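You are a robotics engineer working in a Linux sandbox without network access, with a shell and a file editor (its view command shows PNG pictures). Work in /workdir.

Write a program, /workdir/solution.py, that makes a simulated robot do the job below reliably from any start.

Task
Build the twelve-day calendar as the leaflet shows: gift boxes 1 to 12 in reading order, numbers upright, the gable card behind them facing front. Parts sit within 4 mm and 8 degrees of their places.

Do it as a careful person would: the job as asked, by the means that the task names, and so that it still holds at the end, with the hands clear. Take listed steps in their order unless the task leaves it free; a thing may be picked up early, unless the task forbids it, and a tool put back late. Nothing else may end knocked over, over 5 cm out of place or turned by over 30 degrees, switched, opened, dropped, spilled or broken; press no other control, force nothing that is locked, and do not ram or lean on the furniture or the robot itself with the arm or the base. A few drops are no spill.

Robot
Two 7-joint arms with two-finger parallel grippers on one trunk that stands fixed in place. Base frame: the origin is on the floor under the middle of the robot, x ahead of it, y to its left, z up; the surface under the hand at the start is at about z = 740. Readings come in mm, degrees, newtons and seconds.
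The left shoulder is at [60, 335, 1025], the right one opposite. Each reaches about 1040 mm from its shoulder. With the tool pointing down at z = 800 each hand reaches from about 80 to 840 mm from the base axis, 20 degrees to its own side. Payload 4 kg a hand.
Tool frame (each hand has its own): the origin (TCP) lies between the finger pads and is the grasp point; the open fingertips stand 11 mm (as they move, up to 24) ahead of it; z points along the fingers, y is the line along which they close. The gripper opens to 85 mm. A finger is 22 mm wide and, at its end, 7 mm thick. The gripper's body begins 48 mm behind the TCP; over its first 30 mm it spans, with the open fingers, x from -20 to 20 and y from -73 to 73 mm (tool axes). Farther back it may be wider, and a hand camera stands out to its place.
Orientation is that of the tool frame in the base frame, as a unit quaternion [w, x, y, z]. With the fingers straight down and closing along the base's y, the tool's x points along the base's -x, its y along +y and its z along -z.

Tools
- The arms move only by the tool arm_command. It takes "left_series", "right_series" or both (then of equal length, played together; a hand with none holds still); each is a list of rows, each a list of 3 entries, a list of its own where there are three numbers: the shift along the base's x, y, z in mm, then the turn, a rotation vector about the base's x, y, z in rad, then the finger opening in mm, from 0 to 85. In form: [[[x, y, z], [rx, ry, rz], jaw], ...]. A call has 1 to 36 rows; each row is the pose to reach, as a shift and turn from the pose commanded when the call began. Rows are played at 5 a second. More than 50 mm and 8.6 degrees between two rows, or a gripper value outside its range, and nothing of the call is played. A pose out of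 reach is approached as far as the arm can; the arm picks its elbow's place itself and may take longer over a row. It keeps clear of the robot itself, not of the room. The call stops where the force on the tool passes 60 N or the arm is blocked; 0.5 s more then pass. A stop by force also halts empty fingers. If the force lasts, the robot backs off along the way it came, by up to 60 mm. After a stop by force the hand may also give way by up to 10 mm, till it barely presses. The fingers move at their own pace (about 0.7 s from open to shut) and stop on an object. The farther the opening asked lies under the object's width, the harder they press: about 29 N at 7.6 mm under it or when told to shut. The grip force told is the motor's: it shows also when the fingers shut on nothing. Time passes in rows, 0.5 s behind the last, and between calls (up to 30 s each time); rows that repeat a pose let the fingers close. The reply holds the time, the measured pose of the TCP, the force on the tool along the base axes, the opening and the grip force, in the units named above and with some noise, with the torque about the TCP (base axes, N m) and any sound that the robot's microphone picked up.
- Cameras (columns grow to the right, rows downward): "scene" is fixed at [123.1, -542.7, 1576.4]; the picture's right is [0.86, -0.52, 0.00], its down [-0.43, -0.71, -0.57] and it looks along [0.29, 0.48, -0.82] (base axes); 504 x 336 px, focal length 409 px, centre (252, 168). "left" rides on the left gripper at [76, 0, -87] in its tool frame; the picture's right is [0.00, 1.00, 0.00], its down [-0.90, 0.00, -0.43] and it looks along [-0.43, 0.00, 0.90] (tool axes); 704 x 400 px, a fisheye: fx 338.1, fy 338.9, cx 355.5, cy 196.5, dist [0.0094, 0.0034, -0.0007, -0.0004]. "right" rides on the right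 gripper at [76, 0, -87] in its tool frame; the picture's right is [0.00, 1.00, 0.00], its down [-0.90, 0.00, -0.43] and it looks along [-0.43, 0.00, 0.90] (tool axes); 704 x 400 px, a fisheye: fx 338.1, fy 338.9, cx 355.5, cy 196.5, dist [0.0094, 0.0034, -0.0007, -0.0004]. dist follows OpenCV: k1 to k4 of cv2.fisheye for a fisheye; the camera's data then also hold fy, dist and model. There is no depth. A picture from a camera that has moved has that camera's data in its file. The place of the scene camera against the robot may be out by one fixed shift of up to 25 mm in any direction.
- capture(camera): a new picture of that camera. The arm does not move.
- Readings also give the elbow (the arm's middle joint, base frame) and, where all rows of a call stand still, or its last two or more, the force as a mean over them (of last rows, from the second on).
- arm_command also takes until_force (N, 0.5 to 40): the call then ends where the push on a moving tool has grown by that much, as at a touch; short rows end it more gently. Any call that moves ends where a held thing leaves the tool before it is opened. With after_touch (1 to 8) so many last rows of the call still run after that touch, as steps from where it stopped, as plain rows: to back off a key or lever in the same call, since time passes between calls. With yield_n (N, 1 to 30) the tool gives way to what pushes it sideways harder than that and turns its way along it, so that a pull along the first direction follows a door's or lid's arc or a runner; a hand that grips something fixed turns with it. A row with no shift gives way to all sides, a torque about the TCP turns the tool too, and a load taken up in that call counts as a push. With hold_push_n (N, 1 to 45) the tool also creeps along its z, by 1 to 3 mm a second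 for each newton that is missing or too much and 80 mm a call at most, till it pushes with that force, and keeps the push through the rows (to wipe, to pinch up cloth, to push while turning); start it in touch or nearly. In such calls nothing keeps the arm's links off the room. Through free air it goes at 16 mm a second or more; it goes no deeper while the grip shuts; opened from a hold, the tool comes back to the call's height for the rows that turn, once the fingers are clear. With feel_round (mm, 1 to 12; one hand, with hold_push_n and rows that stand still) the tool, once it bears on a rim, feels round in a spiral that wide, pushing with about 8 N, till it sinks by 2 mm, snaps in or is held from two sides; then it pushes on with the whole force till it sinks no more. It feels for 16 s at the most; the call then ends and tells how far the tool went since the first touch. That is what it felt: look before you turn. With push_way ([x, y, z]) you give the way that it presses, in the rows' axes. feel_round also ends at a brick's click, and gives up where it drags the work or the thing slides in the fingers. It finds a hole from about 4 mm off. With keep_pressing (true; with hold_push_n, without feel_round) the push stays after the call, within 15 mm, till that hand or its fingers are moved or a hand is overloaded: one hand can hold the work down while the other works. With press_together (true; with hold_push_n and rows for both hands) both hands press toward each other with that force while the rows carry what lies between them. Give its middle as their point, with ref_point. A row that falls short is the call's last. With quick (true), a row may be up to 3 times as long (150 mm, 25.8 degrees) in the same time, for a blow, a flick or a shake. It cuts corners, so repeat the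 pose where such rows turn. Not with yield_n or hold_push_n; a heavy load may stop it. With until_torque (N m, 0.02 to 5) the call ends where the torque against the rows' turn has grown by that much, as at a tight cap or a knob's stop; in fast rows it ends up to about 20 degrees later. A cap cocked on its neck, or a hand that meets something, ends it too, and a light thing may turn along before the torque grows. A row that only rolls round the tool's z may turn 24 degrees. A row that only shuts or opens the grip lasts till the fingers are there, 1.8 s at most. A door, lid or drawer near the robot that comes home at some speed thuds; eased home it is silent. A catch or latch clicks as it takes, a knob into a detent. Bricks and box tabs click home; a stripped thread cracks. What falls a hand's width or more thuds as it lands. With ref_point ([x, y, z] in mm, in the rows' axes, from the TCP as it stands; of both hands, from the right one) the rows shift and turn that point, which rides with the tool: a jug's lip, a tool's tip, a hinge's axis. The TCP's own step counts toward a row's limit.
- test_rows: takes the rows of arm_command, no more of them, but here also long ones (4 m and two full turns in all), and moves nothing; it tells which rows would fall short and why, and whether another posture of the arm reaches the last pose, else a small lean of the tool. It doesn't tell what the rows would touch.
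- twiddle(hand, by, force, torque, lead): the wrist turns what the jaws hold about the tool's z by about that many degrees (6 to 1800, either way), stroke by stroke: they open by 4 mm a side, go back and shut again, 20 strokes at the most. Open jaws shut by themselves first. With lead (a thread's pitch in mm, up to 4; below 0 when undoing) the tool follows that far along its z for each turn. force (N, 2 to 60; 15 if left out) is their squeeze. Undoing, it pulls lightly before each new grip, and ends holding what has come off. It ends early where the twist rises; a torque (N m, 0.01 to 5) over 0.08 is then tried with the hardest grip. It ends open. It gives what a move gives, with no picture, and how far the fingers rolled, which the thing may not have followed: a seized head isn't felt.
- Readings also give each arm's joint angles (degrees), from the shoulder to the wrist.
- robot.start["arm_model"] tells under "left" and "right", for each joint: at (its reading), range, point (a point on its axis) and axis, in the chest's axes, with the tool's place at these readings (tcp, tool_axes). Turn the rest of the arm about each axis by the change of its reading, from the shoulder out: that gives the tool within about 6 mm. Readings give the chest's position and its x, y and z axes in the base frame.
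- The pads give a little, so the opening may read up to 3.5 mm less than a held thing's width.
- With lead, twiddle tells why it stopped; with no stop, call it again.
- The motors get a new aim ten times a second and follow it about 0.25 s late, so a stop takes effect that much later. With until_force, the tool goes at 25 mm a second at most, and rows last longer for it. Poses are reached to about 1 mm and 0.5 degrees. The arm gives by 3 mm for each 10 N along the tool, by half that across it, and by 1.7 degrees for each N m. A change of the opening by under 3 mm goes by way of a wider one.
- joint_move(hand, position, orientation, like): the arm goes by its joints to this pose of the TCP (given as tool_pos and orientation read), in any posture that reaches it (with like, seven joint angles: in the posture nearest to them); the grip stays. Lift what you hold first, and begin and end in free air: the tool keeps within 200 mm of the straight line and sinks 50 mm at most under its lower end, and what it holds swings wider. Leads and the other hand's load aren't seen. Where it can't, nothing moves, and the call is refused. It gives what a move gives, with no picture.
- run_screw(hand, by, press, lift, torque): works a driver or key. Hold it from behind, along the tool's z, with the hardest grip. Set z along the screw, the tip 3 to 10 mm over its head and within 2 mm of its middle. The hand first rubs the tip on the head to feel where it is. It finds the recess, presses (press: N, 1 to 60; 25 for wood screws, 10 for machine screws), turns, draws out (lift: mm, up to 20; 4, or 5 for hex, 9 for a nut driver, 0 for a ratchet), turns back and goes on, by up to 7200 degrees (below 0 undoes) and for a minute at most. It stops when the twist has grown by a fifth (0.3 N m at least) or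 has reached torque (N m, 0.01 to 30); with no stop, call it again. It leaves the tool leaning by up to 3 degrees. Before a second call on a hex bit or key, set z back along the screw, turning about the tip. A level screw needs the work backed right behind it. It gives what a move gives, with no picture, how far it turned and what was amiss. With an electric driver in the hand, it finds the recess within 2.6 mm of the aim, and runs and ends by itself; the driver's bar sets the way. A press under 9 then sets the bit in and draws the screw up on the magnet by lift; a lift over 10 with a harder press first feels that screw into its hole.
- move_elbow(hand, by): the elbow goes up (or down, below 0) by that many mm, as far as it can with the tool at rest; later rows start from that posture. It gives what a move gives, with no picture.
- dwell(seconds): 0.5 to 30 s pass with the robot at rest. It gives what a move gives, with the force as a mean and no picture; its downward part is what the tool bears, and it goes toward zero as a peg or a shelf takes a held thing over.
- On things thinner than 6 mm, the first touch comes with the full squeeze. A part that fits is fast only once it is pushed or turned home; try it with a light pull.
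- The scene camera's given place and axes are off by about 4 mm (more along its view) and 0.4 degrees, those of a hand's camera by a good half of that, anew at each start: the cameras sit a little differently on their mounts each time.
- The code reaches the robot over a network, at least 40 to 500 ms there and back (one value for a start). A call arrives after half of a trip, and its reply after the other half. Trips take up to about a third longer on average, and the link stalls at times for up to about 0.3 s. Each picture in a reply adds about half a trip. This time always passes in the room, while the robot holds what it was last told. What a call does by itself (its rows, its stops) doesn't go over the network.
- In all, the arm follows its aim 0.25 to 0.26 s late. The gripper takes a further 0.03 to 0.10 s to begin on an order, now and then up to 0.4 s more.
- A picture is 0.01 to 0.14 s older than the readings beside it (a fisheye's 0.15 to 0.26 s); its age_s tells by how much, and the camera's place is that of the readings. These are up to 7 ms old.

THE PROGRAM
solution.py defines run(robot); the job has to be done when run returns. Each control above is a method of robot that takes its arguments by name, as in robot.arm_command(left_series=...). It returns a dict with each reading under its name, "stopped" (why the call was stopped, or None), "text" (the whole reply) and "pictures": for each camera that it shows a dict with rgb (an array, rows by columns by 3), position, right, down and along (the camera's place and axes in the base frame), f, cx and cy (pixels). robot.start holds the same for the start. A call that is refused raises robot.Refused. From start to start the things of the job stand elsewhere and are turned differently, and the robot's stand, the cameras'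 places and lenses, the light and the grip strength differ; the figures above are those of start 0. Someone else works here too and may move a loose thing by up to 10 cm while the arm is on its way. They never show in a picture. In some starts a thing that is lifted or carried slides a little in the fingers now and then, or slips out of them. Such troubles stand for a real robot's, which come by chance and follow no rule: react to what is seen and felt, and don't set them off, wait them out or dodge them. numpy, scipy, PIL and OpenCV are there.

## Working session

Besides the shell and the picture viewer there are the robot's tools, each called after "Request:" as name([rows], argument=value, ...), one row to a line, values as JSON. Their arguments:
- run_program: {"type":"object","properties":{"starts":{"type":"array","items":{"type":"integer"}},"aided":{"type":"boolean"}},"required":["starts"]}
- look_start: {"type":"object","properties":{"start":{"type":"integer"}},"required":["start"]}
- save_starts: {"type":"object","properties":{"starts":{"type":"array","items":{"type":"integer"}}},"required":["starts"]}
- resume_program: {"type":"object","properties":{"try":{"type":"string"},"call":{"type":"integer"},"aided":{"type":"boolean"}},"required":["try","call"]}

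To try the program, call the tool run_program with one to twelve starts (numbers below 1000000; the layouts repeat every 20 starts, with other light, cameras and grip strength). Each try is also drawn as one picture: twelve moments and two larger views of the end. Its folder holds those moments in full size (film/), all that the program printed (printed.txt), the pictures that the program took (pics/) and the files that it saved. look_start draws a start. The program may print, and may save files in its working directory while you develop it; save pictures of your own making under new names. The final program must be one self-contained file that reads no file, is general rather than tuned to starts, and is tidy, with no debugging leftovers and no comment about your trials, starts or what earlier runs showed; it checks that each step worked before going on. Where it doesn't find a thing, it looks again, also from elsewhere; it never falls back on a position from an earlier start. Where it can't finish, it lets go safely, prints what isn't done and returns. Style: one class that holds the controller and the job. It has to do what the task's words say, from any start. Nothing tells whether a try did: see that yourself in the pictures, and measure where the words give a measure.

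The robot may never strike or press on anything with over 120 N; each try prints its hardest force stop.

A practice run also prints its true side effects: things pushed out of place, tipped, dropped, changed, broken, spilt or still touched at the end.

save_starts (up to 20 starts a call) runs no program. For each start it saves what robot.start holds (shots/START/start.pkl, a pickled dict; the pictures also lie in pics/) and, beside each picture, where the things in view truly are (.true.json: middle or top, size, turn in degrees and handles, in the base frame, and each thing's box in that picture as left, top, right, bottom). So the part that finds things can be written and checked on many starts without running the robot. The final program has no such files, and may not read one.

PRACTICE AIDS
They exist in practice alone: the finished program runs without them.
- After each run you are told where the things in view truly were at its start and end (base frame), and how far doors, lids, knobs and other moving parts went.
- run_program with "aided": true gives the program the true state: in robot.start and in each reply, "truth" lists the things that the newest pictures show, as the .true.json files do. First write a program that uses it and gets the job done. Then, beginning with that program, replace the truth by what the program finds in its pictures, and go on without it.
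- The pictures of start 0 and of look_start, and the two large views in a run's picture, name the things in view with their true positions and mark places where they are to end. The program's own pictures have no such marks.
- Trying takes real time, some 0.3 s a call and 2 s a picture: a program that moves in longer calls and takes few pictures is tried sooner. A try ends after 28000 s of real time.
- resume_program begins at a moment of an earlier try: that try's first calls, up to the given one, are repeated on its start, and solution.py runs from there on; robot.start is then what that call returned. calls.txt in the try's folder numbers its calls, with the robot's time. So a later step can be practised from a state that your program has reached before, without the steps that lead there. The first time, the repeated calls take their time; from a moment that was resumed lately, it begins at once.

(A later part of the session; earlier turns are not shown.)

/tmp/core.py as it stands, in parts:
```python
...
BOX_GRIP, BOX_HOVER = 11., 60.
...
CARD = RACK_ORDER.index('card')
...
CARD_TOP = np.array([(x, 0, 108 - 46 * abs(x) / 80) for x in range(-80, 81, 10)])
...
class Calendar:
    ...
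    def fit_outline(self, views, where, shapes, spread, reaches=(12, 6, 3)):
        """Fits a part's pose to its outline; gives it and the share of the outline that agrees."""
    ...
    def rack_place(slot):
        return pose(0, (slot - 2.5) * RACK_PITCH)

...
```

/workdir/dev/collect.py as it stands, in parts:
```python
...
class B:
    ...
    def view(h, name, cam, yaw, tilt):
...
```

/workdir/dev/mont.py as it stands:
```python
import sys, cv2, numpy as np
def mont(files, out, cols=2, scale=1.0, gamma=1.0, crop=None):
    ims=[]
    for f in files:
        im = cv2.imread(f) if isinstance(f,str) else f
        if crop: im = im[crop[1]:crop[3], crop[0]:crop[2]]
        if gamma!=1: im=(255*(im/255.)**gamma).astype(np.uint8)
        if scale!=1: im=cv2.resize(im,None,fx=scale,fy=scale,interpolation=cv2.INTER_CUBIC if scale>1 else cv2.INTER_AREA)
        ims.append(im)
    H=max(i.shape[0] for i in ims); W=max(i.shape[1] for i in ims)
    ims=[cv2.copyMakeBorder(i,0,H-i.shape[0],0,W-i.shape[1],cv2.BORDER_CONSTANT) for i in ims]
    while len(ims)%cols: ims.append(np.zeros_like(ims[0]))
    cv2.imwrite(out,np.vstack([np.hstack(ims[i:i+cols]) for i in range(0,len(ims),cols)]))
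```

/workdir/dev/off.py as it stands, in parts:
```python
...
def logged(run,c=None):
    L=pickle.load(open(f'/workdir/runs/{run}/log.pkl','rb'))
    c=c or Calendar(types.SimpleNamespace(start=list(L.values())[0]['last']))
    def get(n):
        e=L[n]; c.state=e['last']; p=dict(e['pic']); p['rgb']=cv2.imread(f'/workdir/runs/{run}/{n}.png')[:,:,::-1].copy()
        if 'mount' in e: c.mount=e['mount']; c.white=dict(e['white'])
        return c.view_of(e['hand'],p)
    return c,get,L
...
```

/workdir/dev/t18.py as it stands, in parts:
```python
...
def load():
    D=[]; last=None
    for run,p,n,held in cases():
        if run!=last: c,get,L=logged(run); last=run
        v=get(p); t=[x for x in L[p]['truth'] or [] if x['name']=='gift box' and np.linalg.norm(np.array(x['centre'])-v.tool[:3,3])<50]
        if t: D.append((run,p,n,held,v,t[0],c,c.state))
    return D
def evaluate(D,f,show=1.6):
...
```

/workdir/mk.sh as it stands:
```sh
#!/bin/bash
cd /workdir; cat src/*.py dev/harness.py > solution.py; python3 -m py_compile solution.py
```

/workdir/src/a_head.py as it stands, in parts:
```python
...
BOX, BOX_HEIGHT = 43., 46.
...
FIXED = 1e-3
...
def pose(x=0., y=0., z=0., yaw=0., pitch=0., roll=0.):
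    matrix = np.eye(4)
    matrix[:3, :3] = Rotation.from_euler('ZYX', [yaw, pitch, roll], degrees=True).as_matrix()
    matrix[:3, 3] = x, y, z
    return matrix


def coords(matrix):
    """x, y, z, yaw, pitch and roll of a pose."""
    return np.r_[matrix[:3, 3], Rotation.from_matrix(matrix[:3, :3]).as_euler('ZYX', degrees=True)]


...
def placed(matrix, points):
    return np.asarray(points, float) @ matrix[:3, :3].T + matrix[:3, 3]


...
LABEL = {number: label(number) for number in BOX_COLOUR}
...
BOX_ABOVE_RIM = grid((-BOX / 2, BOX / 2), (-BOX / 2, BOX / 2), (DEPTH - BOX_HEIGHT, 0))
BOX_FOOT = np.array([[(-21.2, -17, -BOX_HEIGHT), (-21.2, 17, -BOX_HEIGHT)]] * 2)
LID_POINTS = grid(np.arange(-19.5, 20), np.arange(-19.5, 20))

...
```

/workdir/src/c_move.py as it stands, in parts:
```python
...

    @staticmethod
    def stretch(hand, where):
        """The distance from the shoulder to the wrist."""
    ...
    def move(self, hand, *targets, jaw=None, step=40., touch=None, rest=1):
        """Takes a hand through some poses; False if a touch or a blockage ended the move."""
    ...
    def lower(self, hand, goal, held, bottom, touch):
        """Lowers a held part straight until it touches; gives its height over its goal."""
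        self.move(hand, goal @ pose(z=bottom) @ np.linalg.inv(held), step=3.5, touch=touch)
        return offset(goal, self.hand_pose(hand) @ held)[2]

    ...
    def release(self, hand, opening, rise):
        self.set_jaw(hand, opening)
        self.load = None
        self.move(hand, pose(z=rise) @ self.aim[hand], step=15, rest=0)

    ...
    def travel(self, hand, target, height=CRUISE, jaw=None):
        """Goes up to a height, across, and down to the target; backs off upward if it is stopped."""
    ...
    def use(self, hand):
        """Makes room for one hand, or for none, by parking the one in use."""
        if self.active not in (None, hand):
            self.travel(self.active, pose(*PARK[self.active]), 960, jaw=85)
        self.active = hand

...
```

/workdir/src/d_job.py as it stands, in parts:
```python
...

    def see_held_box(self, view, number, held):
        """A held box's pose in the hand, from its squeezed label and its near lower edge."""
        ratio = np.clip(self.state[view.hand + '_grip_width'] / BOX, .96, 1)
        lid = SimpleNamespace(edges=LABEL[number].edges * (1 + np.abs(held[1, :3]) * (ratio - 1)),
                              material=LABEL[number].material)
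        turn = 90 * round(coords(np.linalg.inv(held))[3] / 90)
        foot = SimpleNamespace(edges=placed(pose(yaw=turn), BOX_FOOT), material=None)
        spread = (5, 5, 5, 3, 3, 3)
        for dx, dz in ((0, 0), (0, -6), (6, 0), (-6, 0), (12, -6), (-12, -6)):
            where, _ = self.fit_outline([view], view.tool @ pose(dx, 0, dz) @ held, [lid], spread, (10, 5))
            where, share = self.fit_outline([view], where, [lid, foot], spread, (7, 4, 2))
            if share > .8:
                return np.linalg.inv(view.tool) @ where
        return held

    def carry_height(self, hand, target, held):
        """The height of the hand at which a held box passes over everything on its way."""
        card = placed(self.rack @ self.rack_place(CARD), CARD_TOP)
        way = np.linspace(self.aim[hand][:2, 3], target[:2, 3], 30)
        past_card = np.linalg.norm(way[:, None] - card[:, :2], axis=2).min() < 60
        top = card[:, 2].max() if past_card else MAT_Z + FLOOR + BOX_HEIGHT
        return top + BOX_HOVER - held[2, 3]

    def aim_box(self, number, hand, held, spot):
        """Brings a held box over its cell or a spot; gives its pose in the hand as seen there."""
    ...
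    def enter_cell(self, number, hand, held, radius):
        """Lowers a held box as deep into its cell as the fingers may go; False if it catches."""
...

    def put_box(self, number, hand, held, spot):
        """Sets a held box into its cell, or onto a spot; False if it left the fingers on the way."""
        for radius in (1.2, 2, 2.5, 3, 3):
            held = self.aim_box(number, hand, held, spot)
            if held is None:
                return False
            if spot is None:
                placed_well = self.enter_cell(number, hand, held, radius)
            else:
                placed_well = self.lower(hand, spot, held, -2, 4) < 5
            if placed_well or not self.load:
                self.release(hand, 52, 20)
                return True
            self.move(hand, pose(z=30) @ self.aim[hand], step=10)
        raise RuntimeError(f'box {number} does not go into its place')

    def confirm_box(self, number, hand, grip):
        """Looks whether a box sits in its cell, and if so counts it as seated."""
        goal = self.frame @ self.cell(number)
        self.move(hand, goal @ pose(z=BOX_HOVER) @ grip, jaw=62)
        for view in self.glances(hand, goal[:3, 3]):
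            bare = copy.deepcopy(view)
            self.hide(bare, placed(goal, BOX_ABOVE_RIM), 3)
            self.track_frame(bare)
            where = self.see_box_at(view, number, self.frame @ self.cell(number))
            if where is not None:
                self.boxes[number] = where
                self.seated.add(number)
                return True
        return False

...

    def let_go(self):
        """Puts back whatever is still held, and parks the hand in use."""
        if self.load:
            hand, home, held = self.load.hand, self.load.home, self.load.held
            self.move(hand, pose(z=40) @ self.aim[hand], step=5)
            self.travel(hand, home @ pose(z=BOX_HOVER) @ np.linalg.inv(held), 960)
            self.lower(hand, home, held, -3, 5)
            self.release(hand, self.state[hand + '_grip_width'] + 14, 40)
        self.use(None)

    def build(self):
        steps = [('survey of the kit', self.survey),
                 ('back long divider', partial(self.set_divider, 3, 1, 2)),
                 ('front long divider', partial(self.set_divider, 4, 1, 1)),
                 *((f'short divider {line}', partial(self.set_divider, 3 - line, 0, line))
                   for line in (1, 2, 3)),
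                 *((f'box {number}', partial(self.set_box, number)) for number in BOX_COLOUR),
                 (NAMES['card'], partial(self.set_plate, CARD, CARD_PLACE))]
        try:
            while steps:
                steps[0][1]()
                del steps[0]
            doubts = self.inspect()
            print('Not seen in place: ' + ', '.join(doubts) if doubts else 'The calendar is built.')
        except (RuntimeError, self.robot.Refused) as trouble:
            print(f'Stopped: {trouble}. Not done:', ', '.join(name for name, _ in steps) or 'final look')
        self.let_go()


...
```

```bash
cd /workdir && cat dev/t18.py && cat dev/harness.py && cat dev/off.py && cat dev/odd.py && ls runs | tail -30
```

```text
from off import *
import re,os
def cases():
    out=[]
    for run in sorted(os.path.basename(x) for x in glob.glob('/workdir/runs/01[3-9]_*')+glob.glob('/workdir/runs/0[2-9]?_*')):
        if not os.path.exists(f'/workdir/runs/{run}/log.pkl'): continue
        cur=None; seen=set()
        for l in open(f'/workdir/runs/{run}/out.txt'):
            m=re.search(r'pick_box (\d+) \w+ \[.*?\] \[.*?\] \[(.*?)\]',l)
            if m: cur=(int(m[1]),pose(*[float(x) for x in m[2].split()]))
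            m=re.match(r'#(\d+) \d+s +(fit_outline )?see_held_box',l)
            if m and cur and m[1] not in seen and cur[0]<=9: seen.add(m[1]); out.append((run,'p%03d'%int(m[1]),*cur))
    return out
def load():
    D=[]; last=None
    for run,p,n,held in cases():
        if run!=last: c,get,L=logged(run); last=run
        v=get(p); t=[x for x in L[p]['truth'] or [] if x['name']=='gift box' and np.linalg.norm(np.array(x['centre'])-v.tool[:3,3])<50]
        if t: D.append((run,p,n,held,v,t[0],c,c.state))
    return D
def evaluate(D,f,show=1.6):
    E=[]
    for run,p,n,held,v,t,c,st in D:
        c.state=st; h=f(c,v,n,held); w=v.tool@h
        R=v.tool[:3,:3]; true=np.array(t['centre'])
        e=(placed(w,(0,0,-23))-true)@R; dp=coords(h@np.linalg.inv(held))[4]
        b=e[0]-23*np.radians(dp)
        E.append([*e,dp,b])
        if abs(b)>show or abs(e[2])>2.5: print('   ',run,p,n,np.array(E[-1]),'tilt',t['tilt'],'prior dz %.1f'%((placed(v.tool@held,(0,0,-23))-true)@R)[2])
    E=np.array(E); print(len(E),'mean',E.mean(0),'sd',E.std(0),'max',np.abs(E).max(0))
def new(spread,foot_on=True,reach=(8,4,2)):
    def f(self,view,number,held):
        turn=pose(yaw=90*round(coords(np.linalg.inv(held))[3]/90))
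        squeeze=[1,np.clip(self.state[view.hand+'_grip_width']/BOX,.96,1),1]
        lid=SimpleNamespace(edges=placed(turn.T,LABEL[number].edges)*squeeze,material=LABEL[number].material)
        foot=SimpleNamespace(edges=BOX_FOOT,material=None)
        for dz in (0,-6,-12):
            where,share=self.fit_outline([view],view.tool@pose(z=dz)@held@turn,[lid],(3,1,4,.4,FIXED,FIXED),(10,5,3))
            if foot_on: where,share=self.fit_outline([view],where,[lid,foot],spread,reach)
            if share>.7: return np.linalg.inv(view.tool)@where@turn.T
        print('fail',share)
        return held
    return f
if __name__=='__main__':
    D=load()
    print('prior'); evaluate(D,lambda c,v,n,h:h,9)
    print('old'); evaluate(D,lambda c,v,n,h:c.see_held_box(v,n,h),2.2)
    print('lid'); evaluate(D,new(None,False),2.2)
    print('lid+foot'); evaluate(D,new((2,1,2,.4,FIXED,FIXED),True,(4,2)),2.2)
    print('lid+foot+pitch'); evaluate(D,new((2,1,2,.4,.3,FIXED),True,(4,2)),2.2)


# ---------------------------------------------------------------- DEV HARNESS
import pickle as _pickle, traceback as _tb, time as _time, sys as _sys, inspect as _inspect
np.set_printoptions(suppress=True, linewidth=220, precision=2)
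_out = open('out.txt', 'w'); _log = {}; _G = SimpleNamespace(calls=0, truth=None)
def _fmt(a):
    if isinstance(a, np.ndarray):
        if a.shape == (4, 4): a = coords(a)
        return '[' + ' '.join('%.1f' % x for x in a.ravel()[:12]) + ']'
    if isinstance(a, (float, np.floating)): return '%.2f' % a
    if isinstance(a, dict): return '{' + ', '.join(f'{k}:{_fmt(v)}' for k, v in a.items()) + '}'
    if isinstance(a, (tuple, list)): return '(' + ' '.join(_fmt(x) for x in a) + ')'
    if isinstance(a, SimpleNamespace): return '.'
    return str(a)[:150]
def _note(self, *a):
    print('#%d %.0fs' % (_G.calls, self.state['clock']), *[_fmt(x) for x in a], file=_out, flush=True)
Calendar.note = _note
class _Spy:
    def __init__(s, r): s.r = r; s.start = r.start; s.Refused = r.Refused; s.prev = None
    def __getattr__(s, n):
        f = getattr(s.r, n)
        def g(**k):
            _G.calls += 1
            rep = f(**k)
            if rep.get('truth'): _G.truth = rep['truth']
            if n not in ('capture', 'test_rows'):
                odd = [l for l in rep['text'].split('\n') if not l.startswith(('clock', 'left_', 'right_', 'chest', 'left joints', 'right joints')) and 'changed by as much' not in l]
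                if odd: print('   !! #%d' % _G.calls, n, ' | '.join(odd)[:300], [rep[h + '_tool_pos'] for h in HANDS], file=_out, flush=True)
            return rep
        return g
_view_of = Calendar.view_of
def _logged_view(self, hand, picture):
    v = _view_of(self, hand, picture); name = 'p%03d' % _G.calls
    pic = dict(picture); rgb = pic.pop('rgb'); cv2.imwrite(name + '.png', rgb[:, :, ::-1])
    _log[name] = dict(pic=pic, hand=hand, truth=_G.truth, last={k: x for k, x in self.state.items() if k not in ('pictures', 'arm_model')},
                      **copy.deepcopy({k: getattr(self, k) for k in ('mount', 'white', 'frame', 'rack', 'boxes', 'walls', 'seated', 'racked', 'work_area')}))
    _pickle.dump(_log, open('log.pkl', 'wb'))
    if _G.truth:
        if self.load: self.debug_truth(v, 'held')
        odd = [(t['name'], t['centre'], t['yaw'], t['tilt']) for t in _G.truth if t['tilt'] > 4]
        if odd and not (self.load): self.note('      L', odd)
    return v
Calendar.view_of = _logged_view
def _debug_truth(self, view, tag):
    T = _G.truth or []
    fr = [t for t in T if 'frame' in t['name']]
    tool = self.hand_pose(view.hand)
    near = sorted((t for t in T if 'frame' not in t['name']), key=lambda t: np.linalg.norm(np.array(t['centre']) - placed(tool, (0, 0, -30))))[:1]
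    for t in near:
        F = pose(*fr[0]['centre'][:2], MAT_Z, fr[0]['yaw']) if fr else self.frame
        self.note('      T', tag, t['name'], 'in hand', placed(np.linalg.inv(tool), t['centre']), 'in frame', placed(np.linalg.inv(F), t['centre']), 'yaw', wrap(t['yaw'] - coords(F)[3]), 'tilt', t['tilt'], 'frame err', offset(F, self.frame)[[0, 1, 3]])
Calendar.debug_truth = _debug_truth
def _wrap(name, before=None, after=None):
    if not hasattr(Calendar, name): return
    f = getattr(Calendar, name)
    def g(self, *a, **k):
        if before: self.note(name, *before(self, *a, **k))
        r = f(self, *a, **k)
        if after:
            x = after(self, r, _sys._getframe(1).f_code.co_name, *a, **k)
            if x is not None: self.note('  ' + name, *x)
        return r
    setattr(Calendar, name, g)
_wrap('fit_outline', after=lambda s, r, by, v, w, *a, **k: None if by in ('spot_boxes', 'calibrate') or by == 'see_held_box' and len(a[0]) == 1 else (by, offset(w, r[0]), r[1]))
_wrap('track_frame', after=lambda s, r, by, *a: None if r else ('FAILED', by))
_wrap('spiral', after=lambda s, r, by, h, g, held, *a, **k: (a, offset(g, s.hand_pose(h) @ held), 'F', np.array(s.state[h + '_contact_force']) @ g[:3, :3], '100T', 100 * np.array(s.state[h + '_torque']) @ g[:3, :3], 'STOP' if s.state['stopped'] else ''))
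_wrap('lower', after=lambda s, r, by, h, g, held, *a, **k: (by, a, r))
_wrap('survey', after=lambda s, r, by: (s.frame, s.rack, s.mount, sorted(s.boxes)))
_wrap('pick_box', after=lambda s, r, by, n, h, g: (n, h, coords(g)[3:5], s.boxes.get(n), 'NONE' if r is None else r))
_wrap('see_box_at', after=lambda s, r, by, v, n, g: ('UNSEEN', n, s.read_lid(v, g, n)[0]) if r is None else None)
for _n in ('search_box', 'search_rack', 'search_frame', 'overlook_frame', 'level_plate', 'free_spot', 'set_box', 'set_plate', 'right_box', 'recover_plate', 'hand_over'):
    _wrap(_n, before=lambda s, *a, **k: a)
_wrap('inspect', after=lambda s, r, by: (r,))
_run = run
def run(robot):
    t = _time.time()
    try: _run(_Spy(robot))
    except Exception: print(_tb.format_exc(), file=_out, flush=True); print('CRASH')
    print('real time %.0f s' % (_time.time() - t), file=_out, flush=True)
import sys, pickle, json, time, cv2, numpy as np, types, glob
sys.path.insert(0,'/workdir/dev')
from mont import mont
np.set_printoptions(suppress=True,linewidth=200,precision=2)
src=''.join(open(f).read() for f in sorted(glob.glob('/workdir/src/*.py')))
open('/tmp/core.py','w').write(src); sys.path.insert(0,'/tmp')
from core import *
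def shot(s):
    d=pickle.load(open(f'/workdir/shots/{s}/start.pkl','rb'))
    c=Calendar(types.SimpleNamespace(start=d))
    T=json.load(open(f'/workdir/shots/{s}/pics/000_scene.true.json'))['things']
    return c,[c.view_of(h,d['pictures'][h]) for h in HANDS],T
def logged(run,c=None):
    L=pickle.load(open(f'/workdir/runs/{run}/log.pkl','rb'))
    c=c or Calendar(types.SimpleNamespace(start=list(L.values())[0]['last']))
    def get(n):
        e=L[n]; c.state=e['last']; p=dict(e['pic']); p['rgb']=cv2.imread(f'/workdir/runs/{run}/{n}.png')[:,:,::-1].copy()
        if 'mount' in e: c.mount=e['mount']; c.white=dict(e['white'])
        return c.view_of(e['hand'],p)
    return c,get,L
def img(v,mask=True):
    im=np.clip(v.rgb,0,255).astype(np.uint8)[:,:,::-1].copy()
    if mask:
        cs,_=cv2.findContours(v.free,cv2.RETR_LIST,cv2.CHAIN_APPROX_NONE); cv2.drawContours(im,cs,-1,(0,255,0),1)
    return im
def draw(c,v,im,where,corners,col=(0,0,255),k=1):
    W=placed(where,corners); ring=c.outline(v,W)
    for a,b in zip(ring,np.roll(ring,-1)):
        uv=(c.project(v,W[a]+np.linspace(0,1,15)[:,None]*(W[b]-W[a]))+.5)*k-.5
        cv2.polylines(im,[(uv*16).astype(np.int32)],False,col,1,cv2.LINE_AA,4)
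import re,sys,glob
def nums(s): return [float(x) for x in re.findall(r'-?\d+\.?\d*',s)]
for r in sys.argv[1:]:
    print('==',r.split('/')[-1],end=' ')
    L=open(r+'/out.txt').read().split('\n'); print(L[-2]); rad=0
    for l in L:
        show=False
        if re.search(r'!!|search_|overlook|level_plate|free_spot|FAILED|NONE|Error|      L |right_box|recover|hand_over',l): show=True
        if 'UNSEEN' in l: show=False
        m=re.search(r'spiral \((.*?)\) \[(.*?)\].*100T \[(.*?)\] ?(STOP)?',l)
        if m and (m[4] or abs(nums(m[3])[1])>12): show=True
        m=re.search(r'lower (\w+) \((.*?)\) (\S+)',l)
        if m:
            h=float(m[3]); b=nums(m[2])[0]
            if m[1]=='press' and abs(h)>1.8 or m[1]=='put_plate' and abs(h)>2 or m[1]=='enter_cell' and h>max(b,0)+2.2: show=True
        m=re.search(r'fit_outline (\w+) \[(.*?)\] (\S+)',l)
        if m:
            o=nums(m[2]); sh=float(m[3])
            if m[1]=='track_frame' and max(map(abs,o[:2]))>3.5: show=True
            if m[1]=='see_held_box' and (sh<.8 or max(map(abs,o))>2.8): show=True
            if m[1]=='aim_plate' and (sh<.5 or max(map(abs,o))>2.8): show=True
            if m[1]=='measure_racked' and (sh<.45 or max(map(abs,o))>3): show=True
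            if m[1]=='find_rack' and .35<sh<.6: show=True
        m=re.search(r'T held (.*) in hand \[(.*?)\].*tilt (\d+)',l)
        if m and int(m[3])>2: show=True
        if re.search(r'inspect \(.+\)',l): show=True
        if show: print('  ',re.sub(r' +',' ',l).replace('; the commanded pose is now the measured one','')[:170])
004_start0
005_start0
005_start1
006_start0
009_start0
010_start0
010_start1
010_start2
010_start3
011_start10
011_start11
011_start4
011_start5
011_start6
011_start7
011_start8
011_start9
012_start4
013_start0
013_start1
013_start12
013_start13
013_start14
013_start15
013_start16
013_start17
013_start18
013_start19
013_start2
013_start3
```

View /workdir/start0/pics/000_scene.png

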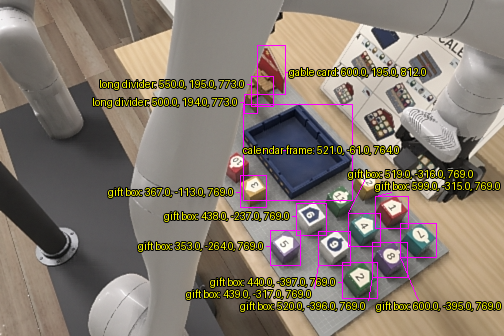

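```bash
cd /workdir && python3 - <<'E'
import re
p='src/d_job.py'; s=open(p).read()
a=s.index('    def see_held_box'); b=s.index('    def carry_height')
s=s[:a]+'''    def see_held_box(self, view, number, held):
        """A held box's pose in the hand, from its squeezed label and its near lower edge."""
        turn = pose(yaw=90 * round(coords(np.linalg.inv(held))[3] / 90))
        squeeze = [1, np.clip(self.state[view.hand + '_grip_width'] / BOX, .96, 1), 1]
        lid = SimpleNamespace(edges=placed(turn.T, LABEL[number].edges) * squeeze,
                              material=LABEL[number].material)
        for slide in (0, -6, -12):
            where, _ = self.fit_outline([view], view.tool @ pose(z=slide) @ held @ turn, [lid],
                                        (3, 1, 4, .4, FIXED, FIXED), (10, 5, 3))
            where, share = self.fit_outline([view], where, [lid, BOX_FOOT],
                                            (2, 1, 2, .4, .3, FIXED), (4, 2))
            if share > .7:
                return np.linalg.inv(view.tool) @ where @ turn.T
        return held

'''+s[b:]
open(p,'w').write(s)
p='src/a_head.py'; s=open(p).read()
s=s.replace("BOX_FOOT = np.array([[(-21.2, -17, -BOX_HEIGHT), (-21.2, 17, -BOX_HEIGHT)]] * 2)\n",
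"BOX_FOOT = SimpleNamespace(edges=np.array([[(-21.2, -17, -BOX_HEIGHT), (-21.2, 17, -BOX_HEIGHT)]] * 2),\n                           material=None)\n")
open(p,'w').write(s)
E
cat > dev/t19.py <<'E'
from t18 import *
D=load(); evaluate(D,lambda c,v,n,h:c.see_held_box(v,n,h),1.2)
E
cd dev && python3 t19.py; cd ..; grep -n "#2[789][0-9] \|#30[0-9] " runs/013_start19/out.txt | cut -c1-260; sed -n 275,300p runs/013_start19/calls.txt | cut -c1-200
```

```text
108 mean [ 0.    0.33  0.85 -0.14  0.06] sd [0.52 0.82 0.58 0.35 0.53] max [1.25 2.08 2.49 1.26 1.19]
135:#271 539s       T held long divider in hand [-24.9 24.6 -101.2] in frame [0.5 -30.0 21.0] yaw 0.00 tilt 0 frame err [-0.0 -0.2 0.7]
136:#271 539s   fit_outline see_held_box [-0.0 -0.7 -1.0 -0.0 -0.0 -1.0] 0.98
137:#271 539s   fit_outline track_frame [0.1 -0.4 0.0 0.0 0.0 0.0] 0.99
138:#273 546s   spiral (33.00 24.00 1.20) [0.3 1.0 24.1 -0.1 0.4 0.2] F [0.4 -0.4 -0.2] 100T [2.0 -2.0 2.0] 
139:#274 548s   lower enter_cell (14.75 4) 14.19
140:#278 552s   fit_outline track_frame [-0.0 0.2 0.0 -0.0 0.0 0.0] 1.04
141:#278 552s   fit_outline see_box_at [-0.2 -0.5 0.0 -1.6 0.0 0.0] 1.00
142:#278 552s set_box 11
143:#284 561s   pick_box 11 right [-90.0 0.0] [522.3 -194.6 792.0 -89.9 0.0 0.0] [-0.4 0.0 -10.0 90.0 0.0 0.0]
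144:#287 564s       T held long divider in hand [-26.2 -26.0 -101.1] in frame [0.5 -30.0 21.0] yaw 0.00 tilt 0 frame err [0.1 -0.4 0.7]
145:#287 564s   fit_outline see_held_box [0.0 -0.3 -0.4 0.0 -0.0 -0.3] 1.00
146:#287 564s   fit_outline track_frame [0.2 -0.2 0.0 0.0 0.0 0.0] 0.98
147:#289 571s   spiral (33.00 24.00 1.20) [-1.1 -1.1 24.2 -0.3 0.3 0.0] F [0.1 0.0 -0.3] 100T [1.0 -1.0 1.0] 
148:#290 573s   lower enter_cell (15.59 4) 15.85
149:#294 577s       L ((gable card (613.00 234.00 812.00) -91.00 5))
150:#294 577s   fit_outline track_frame [-0.2 -0.1 0.0 -0.0 0.0 0.0] 1.09
151:#294 577s   fit_outline see_box_at [-1.5 -1.5 0.0 -0.3 0.0 0.0] 1.00
152:#294 577s set_box 12
153:#297 582s       L ((gable card (613.00 234.00 812.00) -91.00 5))
154:#300 588s   pick_box 12 right [0.0 0.0] [602.6 -195.7 792.0 -95.2 0.0 0.0] [1.7 0.0 -9.7 0.0 0.0 0.0]
155:#303 591s       T held gift box in hand [0.7 48.2 -94.9] in frame [74.1 -4.7 29.0] yaw 0.00 tilt 0 frame err [0.1 -0.7 0.7]
156:#303 591s   fit_outline see_held_box [-0.1 -0.0 0.2 0.4 0.2 0.2] 1.00
157:#303 591s   fit_outline track_frame [-0.6 0.6 0.0 -0.1 0.0 0.0] 0.98
158:#305 598s   spiral (33.00 24.00 1.20) [-1.4 0.3 21.0 0.0 -0.2 -0.1] F [0.2 0.0 -0.3] 100T [-2.0 -3.0 1.0] 
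159:#306 600s   lower enter_cell (15.44 4) 15.35
275 549.3 s arm_command
276 550.5 s arm_command
277 551.7 s arm_command
278 551.9 s capture
279 553.2 s arm_command
280 555.5 s arm_command
281 555.8 s capture
282 557.8 s arm_command
283 559.6 s arm_command
284 561.2 s arm_command
285 562.4 s arm_command
286 564.1 s arm_command
287 564.4 s capture
288 565.6 s arm_command
289 571.3 s arm_command
290 572.9 s arm_command
291 574.4 s arm_command
292 575.6 s arm_command
293 577.3 s arm_command
294 577.6 s capture
295 578.8 s arm_command
296 582.2 s arm_command
297 582.4 s capture
298 584.4 s arm_command
299 586.1 s arm_command
300 587.9 s arm_command
```

```bash
cd /workdir/dev && python3 - <<'E'
from off import *
c,get,L=logged('013_start19')
for k,e in L.items():
    t=[x for x in (e['truth'] or []) if x['name']=='gable card']
    if t: print(k,e['hand'],t[0]['centre'],t[0]['yaw'],t[0]['tilt'],np.array(e['last'][e['hand']+'_tool_pos']))
e=L['p294']; print(coords(e['frame']),coords(e['rack']))
for k in ('p278','p287','p294'):
    v=get(k); print(k,coords(v.tool), 'card in hand axes'); 
    print(placed(np.linalg.inv(v.tool)@e['rack']@c.rack_place(CARD),CARD_TOP)[::4])
    print(c.state['right_elbow'],c.state['left_tool_pos'])
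E
ls ../runs/013_start19 | grep -v '^p[0-9]' ; ls ../runs/013_start19/film
```

```text
p004 left [617.0, 235.0, 812.0] -90.0 0 [ 530.8  217.2 1035.1]
p006 right [617.0, 235.0, 812.0] -90.0 0 [ 535.2 -199.4 1035.9]
p009 right [617.0, 235.0, 812.0] -90.0 0 [520.4  -4.  901.8]
p011 right [617.0, 235.0, 812.0] -90.0 0 [485.5 -51.5 899.3]
p014 right [617.0, 235.0, 812.0] -90.0 0 [544.4 -39.1 902.2]
p016 right [617.0, 235.0, 812.0] -90.0 0 [ 426.8 -170.3  968.7]
p019 left [617.0, 235.0, 812.0] -90.0 0 [545.2  -2.1 901.7]
p021 left [617.0, 235.0, 812.0] -90.0 0 [488.9  12.8 897.4]
p024 left [617.0, 235.0, 812.0] -90.0 0 [518.4 -38.4 901.7]
p026 left [617.0, 235.0, 812.0] -90.0 0 [488.4 187.9 944. ]
p028 left [617.0, 235.0, 812.0] -90.0 0 [514.  235.4 921.8]
p036 left [617.0, 235.0, 812.0] -91.0 0 [550.2 -45.2 838.3]
p046 left [617.0, 235.0, 812.0] -91.0 0 [562.9 236.1 918.7]
p054 left [615.0, 234.0, 812.0] -91.0 0 [500.6 -88.5 843.2]
p064 left [615.0, 234.0, 812.0] -91.0 0 [465.1 237.3 922. ]
p072 left [614.0, 234.0, 812.0] -91.0 0 [527.   28.1 842.2]
p082 left [614.0, 234.0, 812.0] -91.0 0 [411.9 236.8 919.9]
p090 left [612.0, 234.0, 812.0] -91.0 0 [522.8 -20.5 838.7]
p100 left [612.0, 234.0, 812.0] -91.0 0 [361.6 237.2 916.1]
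p108 left [612.0, 234.0, 812.0] -91.0 3 [524.1 -72.  841.7]
p119 right [612.0, 234.0, 812.0] -91.0 3 [ 599.8 -273.6  862.4]
p125 right [612.0, 234.0, 812.0] -91.0 3 [573.3  50.9 868.5]
p132 right [613.0, 234.0, 812.0] -91.0 3 [572.9  49.2 869.1]
p135 right [613.0, 234.0, 812.0] -91.0 3 [ 445.3 -354.5  864.2]
p141 right [613.0, 234.0, 812.0] -91.0 3 [570.6   1.8 870.7]
p148 right [613.0, 234.0, 812.0] -91.0 4 [571.2   1.9 872. ]
p151 right [613.0, 234.0, 812.0] -91.0 4 [ 345.1 -156.1  859.5]
p157 right [613.0, 234.0, 812.0] -91.0 4 [573.  -50.4 867.9]
p164 right [613.0, 234.0, 812.0] -91.0 4 [572.3 -46.7 867.9]
p167 right [613.0, 234.0, 812.0] -91.0 4 [ 521.7 -273.5  864. ]
p173 right [613.0, 234.0, 812.0] -91.0 4 [570.4 -94.  868.8]
p180 right [613.0, 234.0, 812.0] -91.0 4 [572.  -97.  866.9]
p183 right [613.0, 234.0, 812.0] -91.0 4 [ 359.8 -218.5  864.3]
p189 right [613.0, 234.0, 812.0] -91.0 4 [523.8  52.  869.8]
p196 right [613.0, 234.0, 812.0] -91.0 4 [524.8  50.6 869.6]
p199 right [613.0, 234.0, 812.0] -91.0 4 [ 420.2 -188.4  860.6]
p205 right [613.0, 234.0, 812.0] -91.0 4 [526.3   2.3 871.5]
p212 right [613.0, 234.0, 812.0] -91.0 4 [522.9   3.1 869.8]
p215 right [613.0, 234.0, 812.0] -91.0 4 [ 584.5 -346.1  865. ]
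p221 right [613.0, 234.0, 812.0] -91.0 4 [523.7 -47.1 869.8]
p228 right [613.0, 234.0, 812.0] -91.0 4 [523.4 -45.4 868.2]
p231 right [613.0, 234.0, 812.0] -91.0 4 [518.3  23.1 920.1]
p233 right [613.0, 234.0, 812.0] -91.0 4 [ 522.6 -355.7  864.6]
p239 right [613.0, 234.0, 812.0] -91.0 4 [524.1 -96.6 871.7]
p246 right [613.0, 234.0, 812.0] -91.0 4 [521.7 -95.1 869.7]
p249 right [613.0, 234.0, 812.0] -91.0 4 [ 438.1 -275.4  864.4]
p255 right [613.0, 234.0, 812.0] -91.0 4 [474.8  54.7 866.6]
p262 right [613.0, 234.0, 812.0] -91.0 4 [475.9  52.8 869.4]
p265 right [613.0, 234.0, 812.0] -91.0 4 [357.2  22.9 860.3]
p271 right [613.0, 234.0, 812.0] -91.0 4 [475.    2.9 868.1]
p278 right [613.0, 234.0, 812.0] -91.0 4 [476.4   1.8 868.8]
p281 right [613.0, 234.0, 812.0] -91.0 4 [ 523.4 -193.6  864.8]
p287 right [613.0, 234.0, 812.0] -91.0 4 [473.7 -48.3 868. ]
p294 right [613.0, 234.0, 812.0] -91.0 5 [473.8 -47.1 867.6]
p297 right [613.0, 234.0, 812.0] -91.0 5 [ 603.2 -195.1  864.3]
p303 right [613.0, 234.0, 812.0] -91.0 5 [475.5 -95.2 869.8]
p310 right [613.0, 234.0, 812.0] -91.0 5 [474.4 -95.4 869.4]
p314 left [613.0, 234.0, 812.0] -91.0 5 [482.3 237.3 923.8]
p322 left [606.0, -23.0, 864.0] -90.0 0 [605.9 -23.4 914.8]
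p331 left [607.0, -24.0, 806.0] -91.0 0 [509.8   1.5 948.9]
p333 left [607.0, -24.0, 806.0] -91.0 0 [509.2  75.4 917.2]
p335 left [607.0, -24.0, 806.0] -91.0 0 [505.7 -61.4 921.5]
p337 left [607.0, -24.0, 806.0] -91.0 0 [512.8  11.7 889.5]
[529.42 -22.27 746.   -90.26   0.     0.  ] [486.16 236.48 758.   -90.81   0.     0.  ]
p278 [476.4    1.8  868.8  179.66   0.34  -0.12] card in hand axes
[[-133.7  -313.61  -50.24]
 [-133.52 -273.66  -27.15]
 [-133.33 -233.71   -4.07]
 [-132.87 -193.66  -26.99]
 [-132.4  -153.62  -49.9 ]]
[270.4, -160.5, 1350.8] [318.8, 471.8, 1032.3]
p287 [473.7  -48.3  868.   179.77  -0.    -0.23] card in hand axes
[[-137.13 -363.36  -49.45]
 [-136.72 -323.45  -26.29]
 [-136.32 -283.55   -3.13]
 [-135.91 -243.46  -25.97]
 [-135.51 -203.37  -48.81]]
[264.6, -191.2, 1367.2] [318.6, 471.9, 1032.3]
p294 [473.8  -47.1  867.6  179.66  -0.11   0.  ] card in hand axes
[[-136.4  -362.63  -47.33]
 [-136.03 -322.63  -24.33]
 [-135.66 -282.63   -1.33]
 [-135.38 -242.63  -24.33]
 [-135.1  -202.63  -47.33]]
[265.9, -188.7, 1365.7] [318.8, 471.8, 1032.3]
calls.txt
film
film.png
log.pkl
out.txt
pics
printed.txt
solution.py
00_0s.png
01_31s.png
02_67s.png
03_96s.png
04_122s.png
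05_154s.png
06_210s.png
07_264s.png
08_334s.png
09_419s.png
10_548s.png
11_662s.png
```

```bash
cd /workdir && grep -l "search_box" runs/0*/out.txt; for f in $(grep -l "left the\|has left\|slip\|no longer" runs/0*/out.txt); do echo == $f; grep -n -B3 -A6 "left the\|has left\|slip\|no longer" $f | cut -c1-330; done | head -120
```

```text
runs/013_start1/out.txt
runs/013_start16/out.txt
runs/013_start2/out.txt
runs/013_start3/out.txt
== runs/010_start1/out.txt
36-#98 171s inserted [-0.5 0.2 -0.1 0.1 -0.0 0.1]
37-#101 174s       T released short divider in hand [-1.3 -0.9 -73.0] in frame [-0.1 -6.0 21.0] yaw -90.00 tilt 0 frame err [0.5 -0.3 -0.3]
38-#104 178s racked [0.1 0.7 0.0 0.1 0.0 0.0] 0.49
39:   !! #110 arm_command stopped in row 1 (left hand): the held thing left the tool; the commanded pose is now the measured one
40-#111 188s       T hover short divider in hand [-1.4 -2.0 -49.0] in frame [-255.9 -165.6 27.0] yaw 0.00 tilt 0 frame err [0.5 -0.3 -0.3]
41-#111 188s LOST [468.9 376.6 822.0 -89.0 -0.0 0.2]
42-#114 193s       T calendar frame [637.0, 125.0, 764.0] -89.00 0
43-#114 193s       T long divider [656.0, 125.0, 767.0] -89.00 0
44-#114 193s       T long divider [607.0, 125.0, 767.0] -89.00 0
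45-#114 193s       T short divider [467.0, 378.0, 773.0] -89.00 0
--
66-    self.set_plate(slot, pose(x, GRID_Y, FLOOR, 90))
67-    ~~~~~~~~~~~~~~^^^^^^^^^^^^^^^^^^^^^^^^^^^^^^^^^^
68-  File "solution.py", line 875, in set_plate
69:    raise RuntimeError('a part slipped from the fingers')
70:RuntimeError: a part slipped from the fingers
71-
72-real time 259 s
== runs/010_start2/out.txt
113-#265 450s frame [-0.4 0.0 0.0 0.0 0.0 0.0] 0.90
114-#265 450s placed [0.6 0.2 0.3 0.0 0.4 -0.3] 1.00
115-#269 460s box 7 right [-90.0 0.0] [-1.2 -0.8 0.0 0.0 0.0 0.0] [77.5 26.5]
116:   !! #274 arm_command stopped in row 7 (right hand): the held thing left the tool; the commanded pose is now the measured one
117-#276 471s       T hover gift box in hand [82.1 45.6 -116.9] in frame [322.0 67.0 23.0] yaw 107.00 tilt 0 frame err [-1.2 -0.1 0.4]
118-#276 471s LOST [663.7 -152.4 885.4 -105.0 -0.2 0.3]
119-#279 475s       T calendar frame [620.0, 78.0, 764.0] -90.00 0
120-#279 475s       T long divider [638.0, 78.0, 767.0] -90.00 0
121-#279 475s       T long divider [589.0, 78.0, 767.0] -89.00 0
122-#279 475s       T short divider [614.0, 30.0, 767.0] -180.00 0
== runs/013_start16/out.txt
107-#220 464s   fit_outline see_box_at [1.0 -0.4 0.0 -0.7 0.0 0.0] 1.00
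108-#220 464s set_box 7
109-#226 474s   pick_box 7 right [90.0 0.0] [688.5 -340.2 792.0 -178.0 0.0 0.0] [1.3 0.0 -11.8 -90.0 0.0 0.0]
110:   !! #228 arm_command stopped in row 9 (right hand): the held thing left the tool; the commanded pose is now the measured one [[317.1, 472.7, 1029.8], [660.6, -127.4, 871.0]]
111-#229 479s search_box 7
112-#237 491s   pick_box 7 right [90.0 0.0] [676.2 -256.1 792.0 157.9 0.0 0.0] [1.1 0.0 -10.7 -90.0 0.0 0.0]
113-#240 496s       T held gift box in hand [1.1 -0.2 -33.9] in frame [26.0 -3.5 87.0] yaw 0.00 tilt 0 frame err [0.2 0.4 0.0]
114-#240 496s   fit_outline see_held_box [0.0 -0.5 0.7 0.3 -0.1 -1.0] 1.00
115-#240 496s   fit_outline track_frame [-0.5 -0.2 0.0 0.2 0.0 0.0] 1.01
116-#242 503s   spiral (33.00 24.00 1.20) [0.3 -1.1 25.2 -0.0 0.1 -0.1] F [0.8 -0.8 -0.7] 100T [-3.1 0.5 -1.0] 
== runs/013_start2/out.txt
120-#252 515s   fit_outline see_box_at [0.1 -0.5 0.0 0.4 0.0 0.0] 1.00
121-#252 515s set_box 8
122-#258 526s   pick_box 8 right [0.0 0.0] [619.2 -258.5 792.0 -92.3 0.0 0.0] [0.6 0.0 -10.7 0.0 0.0 0.0]
123:   !! #260 arm_command stopped in row 7 (right hand): the held thing left the tool; the commanded pose is now the measured one [[318.6, 470.5, 1029.8], [615.7, -56.6, 868.7]]
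124-#261 530s search_box 8
125-#271 552s   pick_box 8 right [-90.0 0.0] [618.7 -222.3 792.0 -91.6 0.0 0.0] [0.4 0.0 -11.3 90.0 0.0 0.0]
126-#274 556s       T held gift box in hand [-0.1 -0.6 -34.5] in frame [74.9 -5.3 87.0] yaw 0.00 tilt 0 frame err [0.5 -0.7 -0.1]
127-#274 556s   fit_outline see_held_box [0.0 -0.3 -0.4 0.1 0.0 -0.3] 1.00
128-#274 556s   fit_outline track_frame [-0.8 0.2 0.0 0.0 0.0 0.0] 0.98
129-#276 564s   spiral (33.00 24.00 1.20) [-0.2 -1.1 23.5 0.1 0.1 -0.1] F [-0.2 -0.6 0.1] 100T [1.0 -2.0 2.0] 
== runs/013_start3/out.txt
68-#158 387s   fit_outline see_box_at [0.9 0.3 0.0 -0.2 0.0 0.0] 1.00
69-#158 387s set_box 3
70-#164 400s   pick_box 3 right [180.0 0.0] [400.7 -118.7 792.0 2.1 0.0 0.0] [0.1 0.0 -12.0 -180.0 0.0 0.0]
71:   !! #166 arm_command stopped in row 8 (right hand): the held thing left the tool; the commanded pose is now the measured one [[320.8, 470.5, 1031.1], [457.8, -79.0, 870.1]]
72-#167 406s search_box 3
73-#176 427s   pick_box 3 left [0.0 0.0] [421.6 -106.1 792.0 20.1 0.0 0.0] [0.8 0.0 -11.5 0.0 0.0 0.0]
74-#179 432s       T held gift box in hand [-0.6 -0.1 -34.6] in frame [24.0 41.7 88.0] yaw 0.00 tilt 1 frame err [0.6 -0.5 -0.1]
75-#179 432s   fit_outline see_held_box [-0.5 -0.1 0.7 0.1 0.6 0.1] 1.00
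76-#179 432s   fit_outline track_frame [0.2 -0.5 0.0 0.3 0.0 0.0] 0.96
77-#181 440s   spiral (33.00 24.00 1.20) [0.9 -0.2 22.8 0.2 -0.2 0.4] F [-0.3 -0.1 0.0] 100T [1.4 1.7 0.0] 
```

```bash
cd /workdir && python3 - <<'E'
p='src/d_job.py'; s=open(p).read()
old=s[s.index('    def put_box'):s.index('    def confirm_box')]
new='''    def put_box(self, number, hand, held, spot):
        """Sets a held box into its cell, or onto a spot; False if it has to be picked anew."""
        for radius in (1.2, 2.2, 3):
            held = self.aim_box(number, hand, held, spot)
            if held is None:
                return False
            if spot is None:
                placed_well = self.enter_cell(number, hand, held, radius)
            else:
                placed_well = self.lower(hand, spot, held, -2, 4) < 5
            if placed_well or not self.load:
                self.release(hand, 52, 20)
                return True
            self.move(hand, pose(z=30) @ self.aim[hand], step=10)
        self.put_back()
        return False

'''
s=s.replace(old,new)
old=s[s.index('    def let_go'):s.index('    def build')]
s=s.replace(old,'')
s=s.replace("        self.let_go()\n","        self.put_back()\n        self.use(None)\n")
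open(p,'w').write(s)
p='src/c_move.py'; s=open(p).read()
s=s.replace('''    @staticmethod
    def at_height''','''    def put_back(self):
        """Puts whatever is held back where it was taken from."""
        if self.load:
            hand, home, held = self.load.hand, self.load.home, self.load.held
            self.move(hand, pose(z=40) @ self.aim[hand], step=5)
            self.travel(hand, home @ pose(z=BOX_HOVER) @ np.linalg.inv(held), 960)
            self.lower(hand, home, held, -3, 5)
            self.release(hand, self.state[hand + '_grip_width'] + 14, 40)

    @staticmethod
    def at_height''')
open(p,'w').write(s)
E
./mk.sh; cp -r src dev/src_v3
```

```text
(no output)
```

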